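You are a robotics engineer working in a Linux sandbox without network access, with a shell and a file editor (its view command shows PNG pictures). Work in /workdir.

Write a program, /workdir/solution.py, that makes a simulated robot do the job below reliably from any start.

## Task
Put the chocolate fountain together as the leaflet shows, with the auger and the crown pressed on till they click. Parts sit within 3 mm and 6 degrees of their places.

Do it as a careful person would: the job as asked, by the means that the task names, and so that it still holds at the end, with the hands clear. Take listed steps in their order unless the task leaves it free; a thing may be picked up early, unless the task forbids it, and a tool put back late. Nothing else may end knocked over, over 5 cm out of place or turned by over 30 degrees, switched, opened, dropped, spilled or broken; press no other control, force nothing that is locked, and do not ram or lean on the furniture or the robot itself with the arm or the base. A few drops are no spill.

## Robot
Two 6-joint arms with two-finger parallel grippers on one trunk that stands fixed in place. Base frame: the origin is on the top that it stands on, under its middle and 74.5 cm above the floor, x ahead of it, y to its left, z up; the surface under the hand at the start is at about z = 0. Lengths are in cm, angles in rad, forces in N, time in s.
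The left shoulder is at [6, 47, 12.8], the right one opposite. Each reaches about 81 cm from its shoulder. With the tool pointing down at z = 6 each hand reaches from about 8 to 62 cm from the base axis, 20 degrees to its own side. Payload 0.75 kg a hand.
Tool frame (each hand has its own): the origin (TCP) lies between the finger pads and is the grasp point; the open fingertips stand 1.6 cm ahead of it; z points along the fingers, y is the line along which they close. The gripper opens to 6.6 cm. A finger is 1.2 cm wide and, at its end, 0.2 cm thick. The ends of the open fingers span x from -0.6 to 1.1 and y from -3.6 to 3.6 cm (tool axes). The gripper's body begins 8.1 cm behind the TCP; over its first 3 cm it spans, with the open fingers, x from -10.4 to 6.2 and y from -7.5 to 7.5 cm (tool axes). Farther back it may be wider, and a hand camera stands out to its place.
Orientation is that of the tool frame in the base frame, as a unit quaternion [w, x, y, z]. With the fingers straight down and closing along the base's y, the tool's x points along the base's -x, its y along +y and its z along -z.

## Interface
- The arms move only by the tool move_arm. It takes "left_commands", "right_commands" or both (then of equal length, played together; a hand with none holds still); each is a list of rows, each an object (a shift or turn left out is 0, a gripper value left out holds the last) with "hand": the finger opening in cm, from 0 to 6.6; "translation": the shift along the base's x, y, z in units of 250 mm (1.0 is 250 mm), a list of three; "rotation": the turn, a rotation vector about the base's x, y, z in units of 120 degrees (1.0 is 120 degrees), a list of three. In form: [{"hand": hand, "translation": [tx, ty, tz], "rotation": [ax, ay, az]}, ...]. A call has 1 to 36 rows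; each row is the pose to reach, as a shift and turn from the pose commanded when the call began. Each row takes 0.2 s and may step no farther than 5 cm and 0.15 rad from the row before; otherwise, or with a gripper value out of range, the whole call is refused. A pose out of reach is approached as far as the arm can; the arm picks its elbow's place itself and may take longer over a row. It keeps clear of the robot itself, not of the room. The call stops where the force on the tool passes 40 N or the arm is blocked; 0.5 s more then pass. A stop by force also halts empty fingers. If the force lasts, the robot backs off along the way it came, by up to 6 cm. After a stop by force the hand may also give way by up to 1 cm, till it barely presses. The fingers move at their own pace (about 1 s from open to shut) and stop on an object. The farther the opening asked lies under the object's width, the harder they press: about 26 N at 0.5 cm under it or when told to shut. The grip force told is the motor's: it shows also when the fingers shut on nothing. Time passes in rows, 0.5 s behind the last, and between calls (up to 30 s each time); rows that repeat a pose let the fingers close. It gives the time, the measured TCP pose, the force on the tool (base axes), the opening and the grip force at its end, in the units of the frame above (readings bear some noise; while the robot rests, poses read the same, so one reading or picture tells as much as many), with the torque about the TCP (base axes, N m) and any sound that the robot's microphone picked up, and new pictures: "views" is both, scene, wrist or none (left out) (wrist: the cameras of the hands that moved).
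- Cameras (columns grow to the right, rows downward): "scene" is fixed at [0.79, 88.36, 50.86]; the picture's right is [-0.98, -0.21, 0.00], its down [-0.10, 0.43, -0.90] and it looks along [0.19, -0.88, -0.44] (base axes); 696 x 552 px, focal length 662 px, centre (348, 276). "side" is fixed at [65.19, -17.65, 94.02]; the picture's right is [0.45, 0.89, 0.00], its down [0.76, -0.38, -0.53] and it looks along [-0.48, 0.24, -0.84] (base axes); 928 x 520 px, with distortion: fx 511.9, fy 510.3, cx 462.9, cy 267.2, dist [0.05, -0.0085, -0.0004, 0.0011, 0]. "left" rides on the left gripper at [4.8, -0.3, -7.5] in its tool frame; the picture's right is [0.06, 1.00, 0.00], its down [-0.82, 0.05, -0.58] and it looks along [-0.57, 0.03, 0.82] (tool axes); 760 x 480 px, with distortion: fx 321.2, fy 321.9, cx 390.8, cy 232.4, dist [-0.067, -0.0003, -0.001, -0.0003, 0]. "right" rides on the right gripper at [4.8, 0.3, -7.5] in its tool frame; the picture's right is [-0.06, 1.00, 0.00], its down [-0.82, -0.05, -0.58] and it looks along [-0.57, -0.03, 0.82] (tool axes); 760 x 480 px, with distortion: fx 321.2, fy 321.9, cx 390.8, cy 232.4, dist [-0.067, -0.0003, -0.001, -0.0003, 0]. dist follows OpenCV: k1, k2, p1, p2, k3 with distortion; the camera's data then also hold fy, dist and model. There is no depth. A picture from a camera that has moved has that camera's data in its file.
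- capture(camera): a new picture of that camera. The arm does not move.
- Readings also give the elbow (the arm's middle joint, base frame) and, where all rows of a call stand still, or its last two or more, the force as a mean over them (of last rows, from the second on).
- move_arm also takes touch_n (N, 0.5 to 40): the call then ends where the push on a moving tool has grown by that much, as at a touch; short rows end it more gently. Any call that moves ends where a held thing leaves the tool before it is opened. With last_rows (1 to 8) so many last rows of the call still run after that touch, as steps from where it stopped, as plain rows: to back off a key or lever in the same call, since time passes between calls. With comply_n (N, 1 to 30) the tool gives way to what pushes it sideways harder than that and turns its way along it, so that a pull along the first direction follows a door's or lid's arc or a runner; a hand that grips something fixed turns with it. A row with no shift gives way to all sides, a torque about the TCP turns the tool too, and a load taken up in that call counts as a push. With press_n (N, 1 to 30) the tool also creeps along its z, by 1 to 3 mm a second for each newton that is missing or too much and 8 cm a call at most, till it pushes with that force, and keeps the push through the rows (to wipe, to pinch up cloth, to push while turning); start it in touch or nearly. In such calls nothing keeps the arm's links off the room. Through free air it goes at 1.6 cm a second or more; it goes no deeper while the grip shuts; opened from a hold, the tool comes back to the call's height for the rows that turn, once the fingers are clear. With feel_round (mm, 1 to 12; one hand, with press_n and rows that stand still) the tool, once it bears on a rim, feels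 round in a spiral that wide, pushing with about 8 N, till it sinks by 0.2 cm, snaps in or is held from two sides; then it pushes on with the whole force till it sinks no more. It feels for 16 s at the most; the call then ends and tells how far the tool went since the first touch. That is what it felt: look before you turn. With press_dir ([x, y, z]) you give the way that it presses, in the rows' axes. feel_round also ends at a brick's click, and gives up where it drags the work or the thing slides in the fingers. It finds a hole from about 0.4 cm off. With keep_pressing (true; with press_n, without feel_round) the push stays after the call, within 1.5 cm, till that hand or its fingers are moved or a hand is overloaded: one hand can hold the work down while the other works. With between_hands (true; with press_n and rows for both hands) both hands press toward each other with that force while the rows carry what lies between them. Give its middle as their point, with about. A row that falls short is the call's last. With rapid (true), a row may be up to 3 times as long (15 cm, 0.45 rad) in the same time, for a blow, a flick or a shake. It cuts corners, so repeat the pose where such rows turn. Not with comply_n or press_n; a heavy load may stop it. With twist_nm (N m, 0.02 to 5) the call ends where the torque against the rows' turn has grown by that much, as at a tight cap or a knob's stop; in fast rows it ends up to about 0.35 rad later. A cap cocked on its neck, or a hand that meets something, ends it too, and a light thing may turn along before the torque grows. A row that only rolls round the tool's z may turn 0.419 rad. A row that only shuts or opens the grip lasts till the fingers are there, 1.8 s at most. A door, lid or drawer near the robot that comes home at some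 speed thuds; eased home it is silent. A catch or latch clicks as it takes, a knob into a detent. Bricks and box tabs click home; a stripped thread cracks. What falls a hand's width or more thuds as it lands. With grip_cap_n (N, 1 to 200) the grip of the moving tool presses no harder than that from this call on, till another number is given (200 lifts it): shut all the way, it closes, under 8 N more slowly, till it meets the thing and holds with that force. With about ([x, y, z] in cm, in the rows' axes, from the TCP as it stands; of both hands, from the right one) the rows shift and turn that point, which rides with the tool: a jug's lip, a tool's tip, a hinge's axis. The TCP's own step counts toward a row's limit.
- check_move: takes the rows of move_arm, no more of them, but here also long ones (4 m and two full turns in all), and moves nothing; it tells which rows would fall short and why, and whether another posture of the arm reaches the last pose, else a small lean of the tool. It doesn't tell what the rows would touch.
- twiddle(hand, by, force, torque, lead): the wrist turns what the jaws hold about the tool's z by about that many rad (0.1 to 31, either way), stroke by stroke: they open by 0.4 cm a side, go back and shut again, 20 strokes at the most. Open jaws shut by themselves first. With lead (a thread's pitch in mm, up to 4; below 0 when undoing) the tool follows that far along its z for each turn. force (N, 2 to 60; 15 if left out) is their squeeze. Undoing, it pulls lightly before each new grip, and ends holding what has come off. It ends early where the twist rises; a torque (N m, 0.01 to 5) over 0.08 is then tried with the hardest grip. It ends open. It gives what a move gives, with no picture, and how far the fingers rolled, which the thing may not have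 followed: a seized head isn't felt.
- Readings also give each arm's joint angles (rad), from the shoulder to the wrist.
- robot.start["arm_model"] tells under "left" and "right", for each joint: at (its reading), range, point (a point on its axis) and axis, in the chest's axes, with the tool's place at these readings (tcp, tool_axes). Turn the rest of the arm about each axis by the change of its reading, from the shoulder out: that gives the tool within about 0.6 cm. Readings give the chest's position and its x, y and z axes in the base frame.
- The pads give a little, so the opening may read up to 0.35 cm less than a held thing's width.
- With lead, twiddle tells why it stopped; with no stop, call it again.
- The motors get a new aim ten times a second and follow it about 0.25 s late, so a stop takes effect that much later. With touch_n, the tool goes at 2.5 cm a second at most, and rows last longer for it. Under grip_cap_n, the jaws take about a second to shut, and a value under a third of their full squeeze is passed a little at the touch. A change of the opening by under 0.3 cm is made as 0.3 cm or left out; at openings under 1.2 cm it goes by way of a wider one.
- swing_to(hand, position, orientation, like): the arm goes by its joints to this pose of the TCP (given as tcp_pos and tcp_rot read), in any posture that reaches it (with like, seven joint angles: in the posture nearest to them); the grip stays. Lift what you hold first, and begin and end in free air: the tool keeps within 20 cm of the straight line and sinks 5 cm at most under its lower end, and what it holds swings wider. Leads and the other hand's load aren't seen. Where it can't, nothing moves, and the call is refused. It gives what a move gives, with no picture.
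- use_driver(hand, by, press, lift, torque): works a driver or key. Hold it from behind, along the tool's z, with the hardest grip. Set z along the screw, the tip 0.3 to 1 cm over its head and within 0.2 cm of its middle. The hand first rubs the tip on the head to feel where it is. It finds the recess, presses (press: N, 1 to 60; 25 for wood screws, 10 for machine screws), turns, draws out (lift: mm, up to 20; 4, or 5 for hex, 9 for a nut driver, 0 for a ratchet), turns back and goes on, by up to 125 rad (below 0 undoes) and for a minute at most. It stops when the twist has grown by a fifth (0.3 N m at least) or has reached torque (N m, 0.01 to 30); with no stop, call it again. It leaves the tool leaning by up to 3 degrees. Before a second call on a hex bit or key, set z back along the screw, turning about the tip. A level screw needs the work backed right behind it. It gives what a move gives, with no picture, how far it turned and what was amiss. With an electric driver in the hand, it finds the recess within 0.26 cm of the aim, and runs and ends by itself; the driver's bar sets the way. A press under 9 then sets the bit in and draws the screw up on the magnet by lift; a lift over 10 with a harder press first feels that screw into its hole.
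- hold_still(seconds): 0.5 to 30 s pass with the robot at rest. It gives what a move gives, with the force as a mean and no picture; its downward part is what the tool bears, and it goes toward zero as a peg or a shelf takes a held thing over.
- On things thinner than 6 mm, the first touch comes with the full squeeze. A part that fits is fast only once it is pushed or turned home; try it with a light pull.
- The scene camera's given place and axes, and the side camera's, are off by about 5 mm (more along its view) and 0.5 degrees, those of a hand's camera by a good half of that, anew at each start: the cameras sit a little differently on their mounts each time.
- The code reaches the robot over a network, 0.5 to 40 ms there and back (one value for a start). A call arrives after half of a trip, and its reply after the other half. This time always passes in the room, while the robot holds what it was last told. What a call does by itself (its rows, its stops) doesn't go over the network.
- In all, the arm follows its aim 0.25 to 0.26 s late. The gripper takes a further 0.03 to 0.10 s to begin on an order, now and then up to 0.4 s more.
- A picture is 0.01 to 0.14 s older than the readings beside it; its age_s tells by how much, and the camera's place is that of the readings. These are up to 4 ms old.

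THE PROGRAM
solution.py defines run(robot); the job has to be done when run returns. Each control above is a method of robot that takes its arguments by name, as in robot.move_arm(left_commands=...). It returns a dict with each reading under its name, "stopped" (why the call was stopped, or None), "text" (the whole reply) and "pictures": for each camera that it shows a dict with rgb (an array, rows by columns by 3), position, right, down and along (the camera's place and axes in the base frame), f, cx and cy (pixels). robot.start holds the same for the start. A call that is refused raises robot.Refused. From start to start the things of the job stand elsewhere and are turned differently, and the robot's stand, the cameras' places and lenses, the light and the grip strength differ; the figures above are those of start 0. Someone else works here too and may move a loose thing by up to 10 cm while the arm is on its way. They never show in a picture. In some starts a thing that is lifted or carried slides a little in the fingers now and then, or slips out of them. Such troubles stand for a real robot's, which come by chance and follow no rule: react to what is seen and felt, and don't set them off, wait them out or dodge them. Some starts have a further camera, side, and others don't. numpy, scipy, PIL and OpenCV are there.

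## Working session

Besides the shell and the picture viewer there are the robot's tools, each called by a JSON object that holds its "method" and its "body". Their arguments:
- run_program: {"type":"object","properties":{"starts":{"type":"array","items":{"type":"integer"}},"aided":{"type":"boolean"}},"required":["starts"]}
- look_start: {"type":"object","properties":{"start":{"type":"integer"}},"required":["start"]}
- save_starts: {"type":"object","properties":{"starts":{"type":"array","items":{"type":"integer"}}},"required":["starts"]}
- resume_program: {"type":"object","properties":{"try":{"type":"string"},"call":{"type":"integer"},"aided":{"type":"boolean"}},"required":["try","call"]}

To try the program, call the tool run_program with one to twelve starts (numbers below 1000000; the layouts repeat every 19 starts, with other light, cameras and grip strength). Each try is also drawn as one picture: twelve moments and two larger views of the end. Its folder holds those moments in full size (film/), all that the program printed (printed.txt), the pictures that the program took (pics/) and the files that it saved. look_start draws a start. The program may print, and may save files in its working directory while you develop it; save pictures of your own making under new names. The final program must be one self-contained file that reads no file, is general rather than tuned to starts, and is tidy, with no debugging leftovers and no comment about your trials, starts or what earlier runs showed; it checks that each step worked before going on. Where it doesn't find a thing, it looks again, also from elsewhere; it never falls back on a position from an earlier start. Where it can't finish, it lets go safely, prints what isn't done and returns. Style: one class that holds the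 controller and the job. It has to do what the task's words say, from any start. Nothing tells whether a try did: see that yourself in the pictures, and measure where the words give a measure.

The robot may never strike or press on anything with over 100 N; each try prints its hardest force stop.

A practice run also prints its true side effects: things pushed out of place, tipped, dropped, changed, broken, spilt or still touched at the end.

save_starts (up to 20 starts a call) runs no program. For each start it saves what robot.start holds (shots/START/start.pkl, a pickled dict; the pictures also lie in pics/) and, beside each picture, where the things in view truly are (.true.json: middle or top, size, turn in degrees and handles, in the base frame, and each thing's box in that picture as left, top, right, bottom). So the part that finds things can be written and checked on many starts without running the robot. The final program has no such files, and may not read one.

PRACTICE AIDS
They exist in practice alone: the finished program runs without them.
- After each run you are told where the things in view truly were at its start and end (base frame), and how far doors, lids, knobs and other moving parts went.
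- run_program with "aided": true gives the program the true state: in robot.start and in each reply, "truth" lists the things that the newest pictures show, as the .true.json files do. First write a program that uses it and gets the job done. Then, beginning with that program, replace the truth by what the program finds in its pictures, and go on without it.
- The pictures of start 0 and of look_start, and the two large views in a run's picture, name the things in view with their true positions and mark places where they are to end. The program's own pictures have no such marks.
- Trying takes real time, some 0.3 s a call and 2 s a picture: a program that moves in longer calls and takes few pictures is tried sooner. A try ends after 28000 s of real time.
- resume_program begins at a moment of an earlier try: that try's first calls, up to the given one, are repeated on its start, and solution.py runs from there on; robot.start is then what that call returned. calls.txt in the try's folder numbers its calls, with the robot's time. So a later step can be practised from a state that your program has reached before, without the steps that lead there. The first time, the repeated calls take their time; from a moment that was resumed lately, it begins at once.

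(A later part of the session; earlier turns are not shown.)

```bash
cd /workdir/src; sed -n 331,800p p3_job.py
```

```text
        down = self.line(hand, end, end, 2) + self.line(hand, end, goal, 1.7)
        count = int(np.linalg.norm(down[0] - up[-1]) / .08) + 3
        shares = (1 - np.cos(np.linspace(0, np.pi, count + 1)[1:-1, None])) / 2
        across = up[-1] + shares * (down[0] - up[-1])
        level = min(chain(hand, joints).pose[2, 3] for joints in (up[-1], down[0]))
        for joints in across:
            arm = chain(hand, joints)
            joints[1] += max(level - arm.pose[2, 3], 0) / min(arm.jacobian[2, 1], -10)
        self.trim[hand] /= 2
        self.drive(hand, [*up, *across, *down])

    def obstacles(self, ignored=()):
        """Cylinders round the parts, the table top, the robot's stand and all that lies behind the parts."""
        posts = {name: (self.pose(name), np.maximum(SECTIONS[name][:, 0], FLIGHT.radius), SECTIONS[name][:, 1])
                 for name in self.parts(None, 'base')}
        back = max([42] + [post[0][0, 3] + RADIUS[name] for name, post in posts.items()])
        return [*(post for name, post in posts.items() if name not in ignored),
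                (np.eye(4), 200, .5), (pose_of([-3, 0, 0]), 8, 100), (pose_of([back + 204, 0, 0]), 200, 10),
                *((pose_of(SHOULDER[hand] * [1, 1, 0]), 7, 14) for hand in HANDS)]

    def approaches(self, hand, frame, past, pitch, rise, obstacles):
        """The free ways, all round a frame's z, to bring the fingertips to its origin and to rise from there."""
        ways = []
        for heading in np.radians(np.arange(0, 360, 8)):
            axes = tool_axes(heading, np.radians(pitch))
            pose = frame @ pose_of(past * np.cross([0, 0, 1], axes[:, 1]) - axes @ TIP, axes)
            path = [self.joints_for(hand, raised(pose, height), .07) for height in np.linspace(0, rise, 4)]
            if any(joints is None for joints in path):
                continue
            arm = chain(hand, path[0])
            gaps = clearances(arm, obstacles)
            if gaps.min() > .8:
                askew = np.arccos(np.clip(pose[:3, 1] @ facing(hand, pose[:3, 3], 0, 0)[:, 1], -1, 1))
                cramped = max(14 - np.hypot(*(arm.points[4] - SHOULDER[hand])[:2]), 0)
                straight = max(.45 - min(joints[4] for joints in path), 0)
                cost = askew + cramped / 4 + 8 * straight + 8 * abs(pose[2, 1]) + (np.maximum(3.5 - gaps, 0) ** 2).sum()
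                ways.append(SimpleNamespace(hand=hand, pose=pose, cost=cost, rolls=path[-1][3::2]))
        return ways

    def park(self, hand):
        point = SHOULDER[hand] * [1, .75, 0] + [26, 0, 32]
        self.travel(hand, pose_of(point, facing(hand, point, 20, 25)))

    def anchor(self, hand):
        """Parks the arm and gives it its command anew as a whole, since rows only ever shift it."""
        self.park(hand)
        pose = self.command[hand]
        orientation = np.roll(Rotation.from_matrix(pose[:3, :3]).as_quat(), 1)
        self.note(self.robot.swing_to(hand=hand, position=pose[:3, 3].tolist(), orientation=orientation.tolist()))

    def watch(self, hand):
        """Holds the idle hand where its camera sees the fountain from the side."""
        base = self.pose('base')[:3, 3]
        line = (SHOULDER[hand] - base)[:2] + [14, 0]
        axes = tool_axes(np.arctan2(-line[1], -line[0]), np.radians(80))
        for distance, height in [(24, 26), (24, 29), (21, 29), (28, 29), (18, 32)]:
            pose = pose_of([*(base[:2] + distance * line / np.linalg.norm(line)), height], axes)
            joints = self.joints_for(hand, pose, .05)
            if joints is not None and clearances(chain(hand, joints), self.obstacles()).min() > 2:
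                return self.travel(hand, pose)
        self.park(hand)

    # ---- The job ----

    def wake(self):
        """Draws both hands back to their own sides, with their cameras turned up front."""
        for hand in HANDS:
            pose = self.pose(hand)
            line = (pose[:3, 3] - SHOULDER[hand])[:2]
            pose[:3, 3] = *(SHOULDER[hand][:2] + 30 * line / np.linalg.norm(line)), 32
            self.glide(hand, pose, 3)
        for hand in HANDS:
            self.anchor(hand)

    def gap(self, name, mouth):
        """Where a part's leading end is, counted from the middle of a mouth."""
        guide, level, height = mouth
        return along(self.pose(name, guide), height)[:3, 3] - [0, 0, level]

    def threaded(self, name):
        """Whether the part has entered its first mouth, so that the fountain would keep it."""
        guide, level, _ = mouth = STEPS[name].mouths[0]
        gap = self.gap(name, mouth)
        return np.hypot(*gap[:2]) < 1 and gap[2] < -.3 and tilt(self.pose(name)) < .6

    def seated(self, name):
        pose = self.pose(name, 'base')
        middle = along(pose, HEIGHT[name] / 2)[:3, 3] - [0, 0, STEPS[name].seat + HEIGHT[name] / 2]
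        return np.hypot(*middle[:2]) < .5 and abs(middle[2]) < .35 and tilt(pose) < .08

    def gripped(self, name, hand):
        return abs(self.opening(hand) - STEPS[name].width) < .6

    def plan(self, name):
        """The best ways for one hand to take the part where it is and to hold it on its seat."""
        step, best = STEPS[name], (np.inf, None, None)
        fountain = ['base', name, *self.parts('base')]
        source, target = along(self.pose(name), step.grip), along(self.pose('base'), step.seat + step.grip)
        there, here = self.obstacles(fountain), self.obstacles(fountain if self.threaded(name) else [name])
        for far, hand in enumerate(sorted(HANDS, key=lambda hand: SHOULDER[hand][1] * (target - source)[1, 3])):
            for rank, pitch in enumerate(step.pitches):
                handicap = 6 * far + rank / 2
                if handicap < best[0]:
                    takes = self.approaches(hand, source, step.past, pitch, max(17 + step.grip - source[2, 3], 9), here)
                    puts = self.approaches(hand, target, step.past, pitch, self.headroom() + .5 - step.seat, there)
                    best = min([best] + [(handicap + take.cost + put.cost + .4 * sum((take.rolls - put.rolls) ** 2), take, put)
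                                         for take in takes for put in puts], key=lambda option: option[0])
        if best[1] is None:
            raise RuntimeError(f'there is no free way to carry the {name}')
        return best[1:]

    def close_in(self, name, way, level, heights):
        """Comes down on a level of a part look by look, following it as the pictures place it."""
        offset = (way.pose - along(self.pose(name), level))[:3, 3]
        self.travel(way.hand, raised(way.pose, heights[0]))
        for height in heights[1:]:
            self.expect([name], *(HANDS if name in ['base', *self.parts('base')] else [way.hand]))
            way.pose[:3, 3] = along(self.pose(name), level)[:3, 3] + offset
            self.glide(way.hand, raised(way.pose, height), .8)
            self.settle(way.hand)

    def pick(self, name, take):
        step, hand = STEPS[name], take.hand
        self.close_in(name, take, step.grip, (9, 3.3, 0, 0))
        self.grip(hand, *(step.width + np.array([1.5, .7, .25, -.2, -1.2])))
        if not self.gripped(name, hand):
            del self.belief.parent[name]
            raise RuntimeError(f'the fingers did not close on the {name}')
        self.taken_from[name] = self.pose(name), take.pose
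        self.attach(name, hand, spread_of(.1, .1, .05, 0, 0, 0))
        self.belief.spread += .3 * self.slack(name)

    def carry(self, name, put):
        """Lifts the held part, sees that it has come along, and brings it over the fountain."""
        hand = put.hand
        self.glide(hand, raised(self.pose(hand), 3), .6)
        self.expect([name], hand)
        self.travel(hand, raised(put.pose, self.headroom() + .5 - STEPS[name].seat))

    def holding(self, name, mouth, gap):
        """The tool's pose that holds the part upright, with its leading end at gap from the mouth."""
        guide, level, height = mouth
        axes = self.pose(name)[:3, :3]
        point = along(self.pose(guide), level)[:3, 3] + gap - [0, 0, height]
        pose = pose_of(point, turn(np.cross(axes[:, 2], [0, 0, 1])) @ axes) @ inverse(self.belief.local[name])
        if not min(STEPS[name].pitches) - 6 < 180 - np.degrees(tilt(pose)) < max(STEPS[name].pitches) + 15:
            raise RuntimeError(f'the {name} has turned in the fingers')
        return pose

    def line_up(self, name, mouth, gap):
        """Brings the held part to gap from a mouth, and corrects by the pictures till it is there."""
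        hand = self.belief.parent[name]
        for _ in range(4):
            self.glide(hand, self.holding(name, mouth, gap), .6)
            self.settle(hand)
            self.expect([name, 'base'], other(hand), hand)
            miss = self.gap(name, mouth) - gap
            if np.hypot(*miss[:2]) < .1 and abs(miss[2]) < .3 and tilt(self.pose(name)) < .025:
                return

    def thread(self, name, mouth):
        """Lowers the held part a little way into a mouth; where it catches, tries again close by."""
        hand = self.belief.parent[name]
        for scatter in (0, .03, .08, .12, .15, None):
            if self.threaded(name) and self.gap(name, mouth)[2] < -.4:
                return
            if scatter is None:
                raise RuntimeError(f'the {name} catches on the {mouth[0]}')
            aside = np.r_[scatter * self.random.normal(size=2), 0]
            self.line_up(name, mouth, aside + [0, 0, .5])
            self.glide(hand, self.holding(name, mouth, aside - [0, 0, 1]), .25)
            self.expect([name, 'base'], other(hand), hand)

    def lower(self, name):
        """Lowers the threaded part onto its seat, or as far as the fingers can follow the auger."""
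        step, hand = STEPS[name], self.belief.parent[name]
        goal, drop = self.pose(hand), self.pose(name, 'base')[2, 3] - step.seat + .2
        if name == 'auger':
            drop = min(drop, apply(self.pose(hand, 'tower'), TIP)[2] - HEIGHT['tower'] - .2)
        goal[:2, 3] += (self.pose(step.mouths[-1][0]) - along(self.pose(name), step.grip))[:2, 3]
        self.glide(hand, raised(goal, -drop), .4)
        self.look(other(hand), hand)

    def release(self, name, parent):
        """Opens the fingers a little, draws them off upward and opens them wide."""
        hand = self.belief.parent[name]
        self.attach(name, parent, spread_of(.08, .08, .3, .03, .03, .2 * (name == 'auger')))
        self.grip(hand, *(STEPS[name].width + np.array([.3, 1.5])))
        self.glide(hand, raised(self.pose(hand), HEIGHT[name] - STEPS[name].grip + 1), .6)
        self.grip(hand, OPEN)

    def place(self, name):
        """Takes the part from where it is, on the table or caught on the fountain, to its seat."""
        take, put = self.plan(name)
        hand, threaded = take.hand, self.threaded(name)
        if (take.pose - self.pose('base'))[1, 3] * np.sign(SHOULDER[hand][1]) < -5:
            self.park(other(hand))
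        else:
            self.watch(other(hand))
        self.pick(name, take)
        if not threaded:
            self.carry(name, put)
        self.watch(other(hand))
        self.expect([name, 'base'], other(hand), hand)
        for mouth in STEPS[name].mouths:
            self.thread(name, mouth)
        self.lower(name)
        self.release(name, 'base')
        self.expect([name, 'base'], other(hand), hand)
        if not self.seated(name):
            raise RuntimeError(f'the {name} does not sit in its place')

    def press(self, name):
        """Pushes a seated part home with the fingertips, harder and harder till it clicks."""
        top, obstacles = along(self.pose(name), HEIGHT[name]), self.obstacles(self.parts('base'))
        ways = [way for hand in HANDS for way in self.approaches(hand, pose_of(top[:3, 3]), .2, 58, 4, obstacles)]
        if not ways:
            raise RuntimeError(f'there is no free way to press the {name}')
        way = min(ways, key=lambda way: way.cost + np.linalg.norm(way.pose - self.pose(way.hand)))
        hand, force = way.hand, 0
        self.watch(other(hand))
        self.close_in(name, way, HEIGHT[name], (3, 1.2))
        self.grip(hand, PRESS_OPENING[name])
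        self.close_in('base', way, top[2, 3], (1.2, .5))
        self.glide(hand, raised(way.pose, -.2), .2)
        while name not in self.clicked and force < 36 and np.linalg.norm(self.reply[hand + '_wrist_force']) < 34:
            force += 3
            self.drive(hand, [self.aim[hand]] * 3, force - np.array([2, 1, 0]))
        self.drive(hand, [self.aim[hand]] * 8, np.linspace(force, 0, 8))
        self.glide(hand, raised(way.pose, 2), .5)
        self.grip(hand, OPEN)
        self.expect([name, 'base'], other(hand), hand)
        if name not in self.clicked or not self.seated(name):
            raise RuntimeError(f'the {name} did not click home')

    def fit_part(self, name):
        """Does one step of the leaflet, or what is left of it."""
        self.find()
        if not self.seated(name):
            self.place(name)
        if name in PRESS_OPENING and name not in self.clicked:
            self.press(name)
        spin = to_twist(self.pose(name, 'base'))[5]
        self.attach(name, 'base', spread_of(.06, .06, .03, .004, .004, .2 * (name == 'auger')),
                    from_twist([0, 0, STEPS[name].seat, 0, 0, spin]))
        self.todo.remove(name)

    def put_down(self, name):
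        """Sets the held part back where it was taken from."""
        hand, (rest, take) = self.belief.parent[name], self.taken_from[name]
        goal = raised(take, (rest - take @ self.belief.local[name])[2, 3])
        self.travel(hand, raised(goal, 3))
        self.settle(hand)
        self.glide(hand, goal, .4)
        self.release(name, None)

    def recover(self):
        """Frees the hands: a part still held is left on the fountain if it is threaded, else set back."""
        for name in self.parts(*HANDS):
            if self.gripped(name, self.belief.parent[name]) and not self.threaded(name):
                self.put_down(name)
            del self.belief.parent[name]
        for hand in HANDS:
            self.grip(hand, OPEN)
            self.anchor(hand)

    def attempt(self, action, *arguments):
        """Runs an action and tells whether it went through."""
        try:
            action(*arguments)
        except (RuntimeError, self.robot.Refused) as setback:
            print(f'Setback: {setback}')
            return False
        return True

    def run(self):
        self.attempt(self.wake)
        setbacks = 0
        while self.todo and setbacks < 3:
            if self.attempt(self.fit_part, self.todo[0]):
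                setbacks = 0
            else:
                setbacks += 1
                self.attempt(self.recover)
        self.attempt(self.recover)
        print('Not done: ' + ', '.join(self.todo) if self.todo else 'The fountain is put together.')


def run(robot):
    FountainJob(robot).run()
```

```bash
cd /workdir; cat src/dbg.py; cat src/x_stop.py; cat src/mk.sh; cat dev/lg.sh; ls runs | tail -30; for r in runs/014*; do echo $r; grep -E "RAISE|TEXT|IDENT" $r/log.txt | cut -c1-200; done
```

```text
# ================= development wrapper =================
import pickle, traceback, time
np.set_printoptions(precision=2, suppress=True, linewidth=220)
TN = {'chocolate fountain base': 'base', 'fountain bowl': 'bowl', 'fountain tower': 'tower', 'fountain crown': 'crown'}
class Spy:
    def __init__(s, robot): s.r = robot; s.start = robot.start; s.Refused = robot.Refused; s.n = 0; s.truth = {}; s.pic = None; s.take(robot.start)
    def take(s, r):
        for t in r.get('truth') or []: s.truth[TN.get(t['name'], t['name'])] = dict(t, n=s.n)
    def __getattr__(s, k):
        def f(**kw):
            r = getattr(s.r, k)(**kw); s.n += 1; s.take(r)
            if k == 'capture': s.pic = r['pictures'][kw['camera']]
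            return r
        return f
class Dbg(FountainJob):
    def __init__(s, robot):
        s.out = open('log.txt', 'w'); s.quiet = 0; s.shots = []; s.depth = 0; s.moves = []; s.states = {}
        super().__init__(Spy(robot))
    def say(s, *a): print(f'[{s.robot.n} {s.reply["time"]}]' + ' ' * s.depth, *a, file=s.out, flush=True)
    def note(s, r):
        super().note(r)
        x = ' | '.join(l for l in r['text'].split('\n') if not l.startswith(('time:', 'left_', 'right_', 'chest', 'left joints', 'right joints')))
        if x: s.say('TEXT', x)
    def grip(s, hand, *o):
        super().grip(hand, *o); s.say('grip', hand[0], o[-1], s.opening(hand), s.reply[hand + '_gripper_force'])
    def send(s, hand, commands):
        try: super().send(hand, commands)
        finally:
            q = s.joints()[hand]; e = s.aim[hand] - q; r = s.reply
            s.moves.append(dict(n=s.robot.n, hand=hand, cmd=commands[-1], aim=s.aim[hand], q=q, sense=s.sense[hand], F=r.get(hand + '_mean force', r[hand + '_wrist_force']), M=r[hand + '_wrist_torque']))
            s.say('mv', hand[0], len(commands), s.pose(hand)[:3, 3], 'off', -(chain(hand, q).jacobian @ e)[:3], 'dq', (-e * 1000).round(0), 'F', np.round(r.get(hand + '_mean force', r[hand + '_wrist_force']), 0), 'w', s.opening(hand), r[hand + '_gripper_force'])
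    def shoot(s, hand, calibrate=False):
        shot = super().shoot(hand, calibrate); p = dict(s.robot.pic); p['rgb'] = cv2.imencode('.jpg', p['rgb'], [1, 95])[1]
        shot.rec = dict(n=s.robot.n, hand=hand, pic=p, truth=dict(s.robot.truth), joints=shot.joints, belief=deepcopy(s.belief), reply={k: v for k, v in s.reply.items() if k != 'pictures'}, fits={})
        s.shots.append(shot.rec); return shot
    def vs(s, name, truth=None):
        P = s.pose(name); c = apply(P, np.array([0, 0, HEIGHT[name] / 2])); t = (truth or s.robot.truth).get(name)
        o = f'{name} {P[:3, 3]} tilt {np.degrees(P[:2, 2]).round(1)}'
        if t and t['n'] >= s.robot.n - 2: o += f' ERR {c - t["centre"]} true z {t["foot_top_z"][0]} tilt {t.get("tilt")}'
        return o
    def measure(s, shot, name, shape, *a, **k):
        T = s.relative(name, shot.camera, shot.joints)[0]
        f = super().measure(shot, name, shape, *a, **k)
        if not s.quiet and f.count:
            s.say(f' fit {shot.camera[0]} {name} q {f.quality:.2f} sh {f.share:.2f} n {f.count}', f.twist * [1, 1, 1, 57.3, 57.3, 57.3], '' if f.good else 'BAD')
            if hasattr(shot, 'rec'):
                T = T @ from_twist(f.twist); shot.rec['fits'][name] = (f.good, f.quality, trace(shot.view, T, *shape(inverse(T)[:3, 3])).pixels.astype(np.float32))
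        return f
    def look(s, *h, **k):
        seen = super().look(*h, **k)
        for n in s.parts():
            if n in seen: s.say(' est', s.vs(n), s.belief.parent[n] or '')
        return seen
    def identify(s, name, *a, **k):
        s.quiet += 1; t = time.process_time()
        try: r = super().identify(name, *a, **k)
        finally: s.quiet -= 1
        tr = s.robot.truth.get(name)
        s.say('IDENT', s.vs(name) if name in s.parts() else name + ' MISSING', r, tr and tr['centre'], f'{time.process_time() - t:.1f}s'); return r
def _wrap(k):
    def f(s, *a, **kw):
        s.say('>>', k, *[x for x in a if not isinstance(x, (np.ndarray, SimpleNamespace))]); s.depth += 1
        try: return getattr(FountainJob, k)(s, *a, **kw)
        except RuntimeError as e:
            if not getattr(e, 'told', 0): e.told = 1; s.say('RAISE', k, e)
            raise
        finally: s.depth -= 1
    setattr(Dbg, k, f)
for _k in 'wake survey pick carry line_up press release lower recover put_down turn_over thread fit_part'.split():
    if hasattr(FountainJob, _k): _wrap(_k)
def run(robot):
    j = Dbg(robot)
    try: j.run()
    except Exception: j.say(traceback.format_exc()); print(traceback.format_exc()[-600:])
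    finally:
        pickle.dump(dict(shots=j.shots, moves=j.moves, belief=j.belief), open('log.pkl', 'wb')); print('calls', j.robot.n, 'pics', len(j.shots), 'time', j.reply['time'], 'cpu', round(time.process_time()))
# dev: stop at the first setback that loses a part
_f = Dbg.find
def _find(s):
    if s.robot.n > 40 and len(s.parts()) < 8 and getattr(s, 'nf', 0) >= 1: raise KeyboardInterrupt
    if s.robot.n > 40 and len(s.parts()) < 8:
        s.nf = 1; missing = [n for n in LARGEST_FIRST if n not in s.parts()]
        shots = [shot for hand in HANDS for shot in s.survey(hand, 0)]
        for n in missing: s.identify(n, shots)
        if len(s.parts()) < 8: raise ValueError('dev stop')
        s.nf = 0
    _f(s)
Dbg.find = _find
cd /workdir/src; cat p1_geom.py p2_vis.py p3_job.py > final.py
if [ "$1" = final ]; then cp final.py ../solution.py; else cat final.py dbg.py $1 > ../solution.py; fi
python3 -c "import ast;ast.parse(open('/workdir/solution.py').read())"; wc -l final.py
#!/bin/bash
# lg.sh run from to [keepfits]
f=/workdir/runs/$1/log.txt
awk -v a=$2 -v b=$3 -v k=$4 '/>> (pick|fit_part)/{n=$5; if(n=="")n=$NF} /^\[/{c=substr($1,2)+0} c>=a&&c<=b&&(k==2||(!/ fit /&&!/ est /)||index($0,"est " n)||(k==1&&/ fit /&&index($0," " n " ")))' $f | sed 's/  */ /g; s/\. / /g; s/\.\]/]/g; s/\[ /[/g' | cut -c1-200
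005_start0
006_start1
006_start10
006_start15
006_start3
006_start4
006_start5
006_start6
006_start9
007_start0
008_start0
008_start1
008_start2
008_start3
009_start0
010_start1
010_start11
010_start2
011_start11
012_start11
013_start1
013_start11
014_start0
014_start2
014_start4
014_start5
014_start6
014_start7
014_start8
014_start9
runs/014_start0
[33 72.9]  IDENT bowl [31.77 31.13  0.3 ] tilt [0.1 0.1] ERR [-0.63 -0.26 -0.1 ] true z 0.4 tilt 0 0.36536298699921826 [32.4, 31.4, 2.1] 9.1s
[33 72.9]  IDENT base [33.2   2.26 -0.  ] tilt [0.2 0.1] ERR [-0.49 -0.23 -0.  ] true z 0.0 tilt 0 0.4395715900875154 [33.7, 2.5, 3.8] 6.3s
[33 72.9]  IDENT large tier [ 37.91 -16.15   0.38] tilt [ 0.2 -0.1] ERR [-0.49 -0.25 -0.07] true z 0.4 tilt 0 0.302221918987964 [38.4, -15.9, 1.7] 7.1s
[33 72.9]  IDENT middle tier [ 24.83 -25.63   0.44] tilt [ 0.1 -0.1] ERR [-0.47 -0.13 -0.01] true z 0.4 tilt 0 0.28566271505362856 [25.3, -25.5, 1.7] 6.1s
[33 72.9]  IDENT tower [12.67 28.15  0.  ] tilt [0.1 0. ] ERR [-0.42 -0.35  0.  ] true z 0.0 tilt 0 0.24589786905141273 [13.1, 28.5, 6.6] 7.7s
[33 72.9]  IDENT small tier [ 24.48 -14.3    0.41] tilt [ 0.1 -0.1] ERR [-0.52 -0.3  -0.04] true z 0.4 tilt 0 0.2974735020496204 [25.0, -14.0, 1.7] 5.8s
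[33 72.9]  IDENT crown [ 39.01 -28.14   0.34] tilt [ 0. -0.] ERR [-0.49 -0.34 -0.11] true z 0.4 tilt 0 0.3329677371916668 [39.5, -27.8, 1.8] 6.0s
[33 72.9]  IDENT auger [23.16 19.07  0.4 ] tilt [ 0.1 -0.2] ERR [-0.33 -0.45 -0.  ] true z 0.4 tilt 0 0.2805587272873222 [23.5, 19.5, 8.0] 10.2s
[160 295.2]  RAISE fit_part the auger does not sit in its place
[185 371.1]   RAISE pick the fingers did not close on the auger
[218 450.4]  IDENT auger MISSING 0.18 [33.7, 2.5, 13.9] 6.3s
runs/014_start2
[33 72.4]  IDENT bowl [37.47 27.73  0.3 ] tilt [-0. -0.] ERR [-0.03  0.13 -0.1 ] true z 0.4 tilt 0 0.38118287433699083 [37.5, 27.6, 2.1] 8.9s
[33 72.4]  IDENT base [23.5   2.88 -0.  ] tilt [0.  0.1] ERR [ 0.1   0.09 -0.  ] true z 0.0 tilt 0 0.4078073878873101 [23.4, 2.8, 3.8] 6.7s
[33 72.4]  IDENT large tier [ 38.32 -15.7    0.42] tilt [ 0.  -0.1] ERR [ 0.32  0.3  -0.03] true z 0.4 tilt 0 0.29913423578976384 [38.0, -16.0, 1.7] 6.8s
[33 72.4]  IDENT middle tier [ 25.54 -25.77   0.4 ] tilt [ 0.1 -0. ] ERR [ 0.34  0.23 -0.05] true z 0.4 tilt 0 0.2869666093320448 [25.2, -26.0, 1.7] 6.5s
[33 72.4]  IDENT tower [22.03 35.38  0.13] tilt [-0.1  0. ] ERR [ 0.12  0.09 -0.27] true z 0.4 tilt 0 0.2614154176393946 [21.9, 35.3, 7.0] 6.8s
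[33 72.4]  IDENT small tier [ 26.72 -13.19   0.4 ] tilt [ 0.1 -0.1] ERR [ 0.32  0.21 -0.05] true z 0.4 tilt 0 0.2953813739931923 [26.4, -13.4, 1.7] 5.5s
[33 72.4]  IDENT crown [ 40.32 -29.79   0.46] tilt [-0.1  0. ] ERR [0.41 0.21 0.01] true z 0.4 tilt 0 0.32091755925362403 [39.9, -30.0, 1.8] 6.3s
[33 72.4]  IDENT auger [23.78 19.65  0.26] tilt [-0.1 -0.1] ERR [ 0.27  0.13 -0.14] true z 0.4 tilt 0 0.30022673288754176 [23.5, 19.5, 8.0] 10.5s
[165 282.7]  RAISE fit_part the auger is not seen where it should be
[197 354.4]  IDENT auger MISSING 0.18 [23.4, 2.8, 13.9] 5.5s
runs/014_start4
[33 73.5]  IDENT bowl [36.12 18.34  0.21] tilt [0.3 0.4] ERR [-0.17  0.45 -0.19] true z 0.4 tilt 0 0.37285105285644504 [36.3, 17.9, 2.1] 9.0s
[33 73.5]  IDENT base [33.78 -6.28 -0.  ] tilt [-0.   0.1] ERR [-0.03  0.53 -0.  ] true z 0.0 tilt 0 0.4264931084990163 [33.8, -6.8, 3.8] 6.4s
[33 73.5]  IDENT large tier [ 37.12 -26.98   0.41] tilt [ 0. -0.] ERR [ 0.02  0.62 -0.04] true z 0.4 tilt 0 0.2947517907912901 [37.1, -27.6, 1.7] 6.6s
[33 73.5]  IDENT middle tier [ 25.23 -37.99   0.41] tilt [0.1 0. ] ERR [ 0.03  0.61 -0.04] true z 0.4 tilt 0 0.29099737859250924 [25.2, -38.6, 1.7] 6.1s
[33 73.5]  IDENT tower [11.4  25.01  0.05] tilt [ 0.1 -0.1] ERR [-0.39  0.3   0.05] true z 0.0 tilt 0 0.26790411917508977 [11.8, 24.7, 6.6] 7.6s
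[33 73.5]  IDENT small tier [ 23.35 -26.77   0.44] tilt [ 0.1 -0. ] ERR [-0.25  0.43 -0.01] true z 0.4 tilt 0 0.26693327750416135 [23.6, -27.2, 1.7] 5.4s
[33 73.5]  IDENT crown [ 38.45 -38.48   0.41] tilt [ 0. -0.] ERR [-0.15  0.52 -0.04] true z 0.4 tilt 0 0.3426702914433356 [38.6, -39.0, 1.8] 6.1s
[33 73.5]  IDENT auger [23.27  9.51  0.39] tilt [ 0.2 -0.1] ERR [-0.4   0.31 -0.01] true z 0.4 tilt 0 0.2773263009823802 [23.7, 9.2, 8.0] 11.7s
[164 288.6]   TEXT heard: snap
[210 363.2]   RAISE pick the middle tier is not seen where it should be
[242 435.0]  IDENT middle tier [ 30.4  -35.49   0.52] tilt [ 0. -0.] ERR [-0.    0.41  0.07] true z 0.4 tilt 0 0.2964452312460376 [30.4, -35.9, 1.7] 5.4s
[370 621.4]   TEXT heard: snap
runs/014_start5
[33 73.1]  IDENT bowl [37.27 29.08  0.42] tilt [0.1 0. ] ERR [1.27 0.58 0.02] true z 0.4 tilt 0 0.3651275449330063 [36.0, 28.5, 2.1] 8.3s
[33 73.1]  IDENT base [34.72  4.73  0.  ] tilt [-0.1  0.1] ERR [0.92 0.24 0.  ] true z 0.0 tilt 0 0.42644011530449466 [33.8, 4.5, 3.8] 6.6s
[33 73.1]  IDENT large tier [ 37.9  -13.25   0.41] tilt [0.1 0. ] ERR [ 0.41  0.15 -0.04] true z 0.4 tilt 0 0.31791829623656176 [37.5, -13.4, 1.7] 6.9s
[33 73.1]  IDENT middle tier [ 25.59 -23.56   0.48] tilt [0. 0.] ERR [0.49 0.44 0.03] true z 0.4 tilt 0 0.2948724444281604 [25.1, -24.0, 1.7] 6.7s
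[33 73.1]  IDENT tower [13.3  30.33 -0.1 ] tilt [-0. -0.] ERR [ 0.9   0.33 -0.1 ] true z 0.0 tilt 0 0.2594918495331634 [12.4, 30.0, 6.6] 6.8s
[33 73.1]  IDENT small tier [ 24.49 -12.15   0.43] tilt [ 0.1 -0.1] ERR [ 0.59  0.35 -0.02] true z 0.4 tilt 0 0.27683692306243207 [23.9, -12.5, 1.7] 6.4s
[33 73.1]  IDENT crown [ 34.84 -27.18   0.31] tilt [-0.  0.] ERR [ 0.44  0.22 -0.14] true z 0.4 tilt 0 0.3270950515114973 [34.4, -27.4, 1.8] 6.5s
[33 73.1]  IDENT auger [24.3  19.79  0.17] tilt [ 0.1 -0.1] ERR [ 0.81  0.27 -0.23] true z 0.4 tilt 0 0.29844712401990864 [23.5, 19.5, 8.0] 8.1s
[131 249.5]    RAISE line_up the auger is not seen where it should be
[163 321.1]  IDENT auger MISSING 0.18 [33.7, 4.5, 13.9] 5.9s
runs/014_start6
[33 73.0]  IDENT bowl [37.1  21.87  0.3 ] tilt [-0. -0.] ERR [ 0.6   0.27 -0.1 ] true z 0.4 tilt 0 0.32143513196270296 [36.5, 21.6, 2.1] 9.1s
[33 73.0]  IDENT base [24.32 -6.57 -0.  ] tilt [0.1 0.2] ERR [ 0.32 -0.15 -0.  ] true z 0.0 tilt 0 0.4094569749379193 [24.0, -6.4, 3.8] 6.3s
[33 73.0]  IDENT large tier [ 38.05 -27.8   -0.02] tilt [-0.  0.] ERR [-0.05 -0.2  -0.47] true z 0.4 tilt 0 0.2849898349709896 [38.1, -27.6, 1.7] 6.4s
[33 73.0]  IDENT middle tier [ 24.34 -36.59   0.4 ] tilt [ 0.1 -0. ] ERR [-0.26  0.01 -0.05] true z 0.4 tilt 0 0.30445056947377286 [24.6, -36.6, 1.7] 6.0s
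[33 73.0]  IDENT tower [13.83 22.28 -0.18] tilt [-0.4 -0.1] ERR [ 0.39 -0.23 -0.18] true z 0.0 tilt 0 0.24838145962093 [13.4, 22.5, 6.6] 7.2s
[33 73.0]  IDENT small tier [ 24.65 -25.14   0.41] tilt [ 0.1 -0.1] ERR [-0.15 -0.04 -0.04] true z 0.4 tilt 0 0.2695253135119122 [24.8, -25.1, 1.7] 6.3s
[33 73.0]  IDENT crown [ 40.57 -39.13   0.15] tilt [0. 0.] ERR [-0.23 -0.23 -0.3 ] true z 0.4 tilt 0 0.3497864841777513 [40.8, -38.9, 1.8] 5.7s
[33 73.0]  IDENT auger [24.03 12.6   0.28] tilt [-0.1 -0.1] ERR [ 0.22 -0.31 -0.12] true z 0.4 tilt 0 0.31285637260952054 [23.8, 12.9, 8.0] 8.5s
[172 277.3]   TEXT heard: snap
[346 505.4]   TEXT heard: snap
runs/014_start7
[33 73.2]  IDENT bowl [35.36 23.46  0.31] tilt [ 0.1 -0. ] ERR [-0.64 -0.04 -0.09] true z 0.4 tilt 0 0.35919299741506305 [36.0, 23.5, 2.1] 9.2s
[33 73.2]  IDENT base [32.37 -2.31 -0.  ] tilt [ 0.  -0.1] ERR [-0.82 -0.01 -0.  ] true z 0.0 tilt 0 0.414396178063523 [33.2, -2.3, 3.8] 6.1s
[33 73.2]  IDENT large tier [ 36.17 -20.79   0.4 ] tilt [ 0.1 -0.1] ERR [-0.72  0.1  -0.05] true z 0.4 tilt 0 0.30732441826804946 [36.9, -20.9, 1.7] 6.1s
[33 73.2]  IDENT middle tier [ 23.91 -31.29   0.41] tilt [ 0.1 -0. ] ERR [-0.68  0.21 -0.04] true z 0.4 tilt 0 0.2881774581896584 [24.6, -31.5, 1.7] 5.6s
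[33 73.2]  IDENT tower [ 7.14 24.32  0.06] tilt [ 0.  -0.2] ERR [-0.56  0.1   0.06] true z 0.0 tilt 0 0.2433969672003867 [7.7, 24.2, 6.6] 7.3s
[33 73.2]  IDENT small tier [ 22.72 -19.85   0.42] tilt [ 0.1 -0.4] ERR [-0.68  0.14 -0.03] true z 0.4 tilt 0 0.29890926096720494 [23.4, -20.0, 1.7] 5.6s
[33 73.2]  IDENT crown [ 37.28 -32.19   0.42] tilt [ 0. -0.] ERR [-0.62  0.21 -0.03] true z 0.4 tilt 0 0.34655149475372143 [37.9, -32.4, 1.8] 6.0s
[33 73.2]  IDENT auger [22.9  14.52  0.4 ] tilt [ 0.2 -0.1] ERR [-0.58 -0.    0.  ] true z 0.4 tilt 0 0.282921882905477 [23.5, 14.5, 8.0] 10.8s
[181 302.4]   TEXT heard: snap
[198 344.4]   RAISE pick the fingers did not close on the large tier
[232 426.7]  IDENT large tier [ 32.38 -18.48   0.32] tilt [ 0.1 -0.1] ERR [-0.62  0.12 -0.13] true z 0.4 tilt 0 0.31746133210218846 [33.0, -18.6, 1.7] 6.8s
[386 646.1]   TEXT heard: snap
runs/014_start8
[33 73.6]  IDENT bowl [34.93 16.23  0.32] tilt [0.  0.1] ERR [-0.17 -0.27 -0.08] true z 0.4 tilt 0 0.3816352609557154 [35.1, 16.5, 2.1] 8.9s
[33 73.6]  IDENT base [27.09 -8.25  0.  ] tilt [0.  0.1] ERR [-0.11 -0.34  0.  ] true z 0.0 tilt 0 0.4288420144510872 [27.2, -7.9, 3.8] 6.2s
[33 73.6]  IDENT large tier [ 36.76 -26.49   0.43] tilt [-0. -0.] ERR [-0.04 -0.29 -0.02] true z 0.4 tilt 0 0.2948966658556298 [36.8, -26.2, 1.7] 6.2s
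[33 73.6]  IDENT middle tier [ 24.34 -36.92   0.44] tilt [0. 0.] ERR [-0.06 -0.32 -0.01] true z 0.4 tilt 0 0.27892878534624227 [24.4, -36.6, 1.7] 5.8s
[33 73.6]  IDENT tower [21.69 23.84  0.1 ] tilt [-0.1  0.4] ERR [-0.12 -0.31 -0.3 ] true z 0.4 tilt 0 0.2627219214827342 [21.8, 24.2, 7.0] 7.4s
[33 73.6]  IDENT small tier [ 23.26 -25.49   0.41] tilt [ 0.  -0.1] ERR [-0.04 -0.3  -0.04] true z 0.4 tilt 0 0.2752347472333547 [23.3, -25.2, 1.7] 6.1s
[33 73.6]  IDENT crown [ 41.59 -38.16   0.42] tilt [0. 0.] ERR [-0.11 -0.36 -0.03] true z 0.4 tilt 0 0.3199851147535827 [41.7, -37.8, 1.8] 6.4s
[33 73.6]  IDENT auger [22.34  7.19  0.28] tilt [ 0.  -0.2] ERR [-0.26 -0.43 -0.12] true z 0.4 tilt 0 0.28474002343366117 [22.6, 7.6, 8.0] 10.4s
[173 309.9]  RAISE fit_part the auger does not sit in its place
[196 384.6]   RAISE pick the fingers did not close on the auger
[229 464.4]  IDENT auger MISSING 0.18 [27.2, -7.9, 13.9] 4.9s
runs/014_start9
[33 70.4]  IDENT bowl [35.36 36.16  0.29] tilt [ 0.  -0.1] ERR [-0.44 -0.14 -0.11] true z 0.4 tilt 0 0.36498123332858134 [35.8, 36.3, 2.1] 7.4s
[33 70.4]  IDENT base [31.74  8.49 -0.  ] tilt [0.  0.1] ERR [-0.66 -0.1  -0.  ] true z 0.0 tilt 0 0.43122065541830024 [32.4, 8.6, 3.8] 6.5s
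[33 70.4]  IDENT large tier [ 37.64 -10.92   0.41] tilt [0.1 0. ] ERR [-0.36  0.08 -0.04] true z 0.4 tilt 0 0.31845641167445915 [38.0, -11.0, 1.7] 6.8s
[33 70.4]  IDENT middle tier [ 24.92 -20.86   0.49] tilt [ 0.1 -0.1] ERR [-0.28  0.14  0.04] true z 0.4 tilt 0 0.306395779615358 [25.2, -21.0, 1.7] 6.5s
[33 70.4]  IDENT tower [21.36 41.05  0.37] tilt [-0.   0.1] ERR [-0.24 -0.13 -0.03] true z 0.4 tilt 0 0.2796760151295054 [21.6, 41.2, 7.0] 6.8s
[33 70.4]  IDENT small tier [22.3  -9.42  0.45] tilt [ 0.1 -0.1] ERR [-0.29 -0.03 -0.  ] true z 0.4 tilt 0 0.2965948216678671 [22.6, -9.4, 1.7] 6.2s
[33 70.4]  IDENT crown [ 40.33 -24.02   0.42] tilt [-0. -0.] ERR [-0.27 -0.02 -0.03] true z 0.4 tilt 0 0.3496086372850388 [40.6, -24.0, 1.8] 6.6s
[33 70.4]  IDENT auger [23.26 24.42  0.21] tilt [-0.  -0.1] ERR [-0.25 -0.1  -0.19] true z 0.4 tilt 0 0.27779378977776004 [23.5, 24.5, 8.0] 9.0s
[167 284.1]   TEXT heard: snap
[326 524.3]   TEXT heard: snap
```

```bash
cd /workdir/dev; ./lg.sh 014_start0 140 160 1; echo; ./lg.sh 014_start2 150 165 1; echo;  ./lg.sh 014_start5 112 131 1
```

```text
[140 266.1] fit l auger q 0.26 sh 0.59 n 116 [0.05 0.03 0.03 0.2 -0.3 0.66] 
[140 266.1] est auger [33.36 2.08 18.28] tilt [0.1 -0.3] ERR [-0.33 -0.46 -0.12] true z 18.3 tilt 1 left
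[140 266.1] >> thread auger ('tower', 13.2, 1.5)
[140 266.1] >> line_up auger ('tower', 13.2, 1.5)
[141 267.5] mv l 2 [32.99 2.79 32.41] off [-0.23 -0.06 -0.01] dq [-6 -4 4 6 -6 -7] F [2 -2 -4] w 1.15 26.1
[142 268.4] mv l 2 [33.08 2.86 32.57] off [-0.14 0.01 0.15] dq [-1 -3 0 -1 2 -1] F [-5 4 -4] w 1.15 26.0
[143 269.3] mv l 2 [33.28 2.75 32.75] off [0.06 -0.09 0.33] dq [1 1 -7 -9 -1 4] F [-2 2 0] w 1.15 25.9
[144 270.2] mv l 2 [33.26 2.91 32.24] off [0.04 0.06 -0.18] dq [1 0 3 5 -0 5] F [6 -8 1] w 1.15 25.7
[145 271.1] mv l 2 [33.26 2.89 32.61] off [0.04 0.04 0.2 ] dq [1 -1 -6 8 3 -5] F [0 -1 -4] w 1.15 25.3
[146 271.1] fit r auger q 0.25 sh 0.50 n 75 [-0.37 -0.18 -0.07 -1.02 1.83 0.42] 
[147 271.1] fit l auger q 0.24 sh 0.60 n 117 [0.21 0.11 0.07 0.66 -1.11 0.68] 
[147 271.1] est auger [33.44 1.99 18.78] tilt [-0.1 -0.2] ERR [-0.38 -0.44 -0.12] true z 18.8 tilt 1 left
[148 273.7] mv l 8 [33.22 2.87 30.7 ] off [0 0.01 -0.21] dq [0 2 1 4 2 -3] F [1 -0 3] w 1.15 25.3
[149 273.7] fit r auger q 0.18 sh 0.59 n 85 [-0.2 -0.06 -0.06 -0.46 1.09 0.39] 
[150 273.7] fit l auger q 0.27 sh 0.57 n 105 [0.13 0.08 0.04 0.45 -0.68 0.7 ] 
[150 273.7] est auger [33.36 2 16.83] tilt [0.1 -0.3] ERR [-0.32 -0.53 -0.07] true z 16.9 tilt 1 left
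[150 273.7] >> lower auger
[151 280.1] mv l 27 [33.14 2.9 20.49] off [-0.06 0.01 -0.16] dq [1 2 2 -6 4 8] F [0 -1 2] w 1.15 26.3
[153 280.1] fit l auger q 0.35 sh 0.42 n 33 [0.08 0.12 0.06 0.64 -0.49 0.02] 
[153 280.1] est auger [33.27 1.9 6.65] tilt [0.1 0.2] ERR [-0.32 -0.57 -0.05] true z 6.7 tilt 1 left
[153 280.1] >> release auger base
[154 287.0] grip l 2.7800000000000002 2.06 0.1
[155 288.9] mv l 7 [33.3 2.89 23.43] off [0.05 -0.03 -0.19] dq [-0 5 -6 24 3 -20] F [3 -3 -5] w 2.06 0.0
[156 295.2] grip l 6.6 2.1 0.0
[158 295.2] fit l auger q 0.15 sh 1.00 n 57 [-0.33 -0.05 0.02 -0.72 0.43 0.84] BAD
[159 295.2] fit l auger q 0.15 sh 1.00 n 54 [0.27 0.48 -0.38 0.6 -1.12 -2.24] BAD
[160 295.2] fit r auger q 0.20 sh 1.00 n 26 [-0.34 0.2 0.38 0.11 -2.31 0.06] 
[160 295.2] RAISE fit_part the auger does not sit in its place
[160 295.2] >> recover

[150 258.1] mv l 2 [23.1 3.62 32.24] off [-0.03 -0.01 -0.06] dq [-0 1 -1 -6 2 6] F [-0 -1 4] w 1.14 29.9
[151 258.1] fit r auger q 0.20 sh 0.47 n 72 [-0.25 -0.09 -0.06 -0.57 1.18 0.34] 
[152 258.1] fit l auger q 0.25 sh 0.57 n 112 [0.07 0.04 0.02 0.38 -0.41 0.51] 
[152 258.1] est auger [23.65 3.05 18.48] tilt [0.1 -0.3] ERR [0.26 0.22 -0.02] true z 18.5 tilt 1 left
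[153 260.5] mv l 7 [23.05 3.59 30.76] off [-0.07 -0.03 -0.06] dq [-2 1 -0 -0 1 2] F [0 -0 3] w 1.14 30.9
[154 260.5] fit r auger q 0.19 sh 0.55 n 82 [-0.28 -0.09 -0.03 -0.65 1.36 0.21] 
[155 260.5] fit l auger q 0.26 sh 0.57 n 111 [0.15 0.09 0.01 0.6 -0.76 2.88] 
[155 260.5] est auger [23.67 2.96 17.02] tilt [-0.2 -0.1] ERR [0.25 0.25 -0.08] true z 17.1 tilt 0 left
[155 260.5] >> lower auger
[156 267.0] mv l 27 [23.01 3.63 20.59] off [-0.13 -0.03 -0.04] dq [-1 -1 1 -3 -6 4] F [1 -0 4] w 1.14 30.1
[158 267.0] fit l auger q 0.42 sh 0.42 n 33 [0.08 0.18 -0.01 0.82 -0.39 -0 ] 
[158 267.0] est auger [23.73 2.9 6.83] tilt [-0.6 0.3] ERR [0.25 0.14 -0.07] true z 6.9 tilt 0 left
[158 267.0] >> release auger base
[159 274.0] grip l 2.7800000000000002 2.08 0.0
[160 276.0] mv l 7 [22.96 3.6 23.54] off [-0.01 -0.01 -0.16] dq [-1 2 5 18 -1 -16] F [1 -2 -7] w 2.1 0.0
[161 282.7] grip l 6.6 2.11 0.0
[163 282.7] fit l auger q 0.12 sh 1.00 n 60 [-0.02 -0.15 -0.08 -0.4 0.95 0.03] BAD
[164 282.7] fit l auger q 0.10 sh 0.95 n 54 [0.38 -0.19 -0 3.36 0.07 0.26] BAD
[165 282.7] RAISE fit_part the auger is not seen where it should be
[165 282.7] >> recover

[112 235.5] mv l 7 [23.84 20.5 17.09] off [0 -0.03 -0.11] dq [3 3 3 16 -4 -19] F [-2 -1 -6] w 1.13 25.9
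[113 235.5] fit l auger q 0.30 sh 0.58 n 114 [-0.09 -0.05 0.13 0.36 -0.55 8.27] 
[113 235.5] est auger [24.37 19.78 3.38] tilt [0.2 0.6] ERR [0.79 0.26 -0.02] true z 3.3 tilt 1 left
[114 241.2] mv l 25 [33.64 5.3 35.15] off [-0.01 0.04 0.04] dq [3 -3 2 -7 -6 7] F [2 -10 3] w 1.13 26.5
[115 241.2] fit r auger q 0.23 sh 0.22 n 39 [-0 -0.05 0.05 0.1 0.05 -0.44] 
[116 241.2] fit l auger q 0.26 sh 0.56 n 110 [0.01 -0.02 -0.02 -0.07 -0.25 8.3 ] 
[116 241.2] est auger [34.25 4.78 21.45] tilt [-0.1 0.5] ERR [0.74 0.25 -0.05] true z 21.5 tilt 0 left
[116 241.2] >> thread auger ('tower', 13.2, 0)
[116 241.2] >> line_up auger ('tower', 13.2, 0)
[117 242.9] mv l 4 [33.84 5.01 33.71] off [-0.02 -0.1 -0.16] dq [-1 3 -0 -1 -1 -8] F [-0 -0 3] w 1.13 26.4
[118 243.9] mv l 2 [33.87 5.11 33.79] off [0.01 -0 -0.08] dq [1 0 2 -1 -2 -1] F [3 -9 1] w 1.13 26.2
[119 243.9] fit r auger q 0.21 sh 0.33 n 57 [-0.11 0.12 -0.14 0.35 0.48 0.89] 
[120 243.9] fit l auger q 0.23 sh 0.57 n 111 [-0.01 -0.14 0.06 -0.57 -0.05 6.94] 
[120 243.9] est auger [34.54 4.69 19.96] tilt [0 -0] ERR [0.74 0.19 -0.14] true z 20.1 tilt 0 left
[121 246.2] mv l 7 [33.77 5.07 32.28] off [-0.06 -0.03 -0.16] dq [0 0 2 -7 -2 7] F [-0 -2 4] w 1.13 26.0
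[122 246.2] fit r auger q 0.20 sh 0.45 n 74 [-0.15 -0.08 0.02 -1.09 0.74 -0.13] 
[123 246.2] fit l auger q 0.25 sh 0.57 n 111 [0.04 0.01 -0 0.28 -0.26 6.41] 
[123 246.2] est auger [34.37 4.64 18.51] tilt [0.3 -0.2] ERR [0.71 0.2 -0.1 ] true z 18.6 tilt 0 left
[123 246.2] >> thread auger ('tower', 13.2, 1.5)
[123 246.2] >> line_up auger ('tower', 13.2, 1.5)
[124 247.7] mv l 2 [33.86 5.13 32.3 ] off [0.04 0.03 -0.1 ] dq [-1 1 2 7 2 -2] F [3 -9 2] w 1.13 25.5
[125 247.7] fit r auger q 0.19 sh 0.45 n 74 [-0.11 -0.07 -0.08 -0.73 0.53 0.52] 
[126 247.7] fit l auger q 0.22 sh 0.57 n 113 [-0.14 -0.72 -0.23 -3.83 0.66 -3.25] 
[126 247.7] est auger [33.95 5.19 18.24] tilt [3.1 -2.7] ERR [0.57 0.33 -0.38] true z 18.6 tilt 0 left
[127 249.5] mv l 4 [33.64 5.26 32.49] off [0.01 0.01 -0.13] dq [2 -1 4 -3 -7 4] F [3 -11 3] w 1.13 25.9
[128 249.5] fit r auger q 0.14 sh 0.43 n 72 [0.18 0.6 0.22 2.51 -0.76 -2.27] BAD
[129 249.5] fit l auger q 0.21 sh 0.56 n 119 [-0.34 -1.22 -0.09 -5.48 1.76 6.21] BAD
[130 249.5] fit l auger q 0.21 sh 0.58 n 122 [-0.38 -1.24 -0.16 -5.72 2.65 18.39] BAD
[131 249.5] fit r auger q 0.17 sh 0.41 n 69 [0.16 0.61 0.44 2.9 -0.75 -3.07] BAD
[131 249.5] RAISE line_up the auger is not seen where it should be
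[131 249.5] >> recover
```

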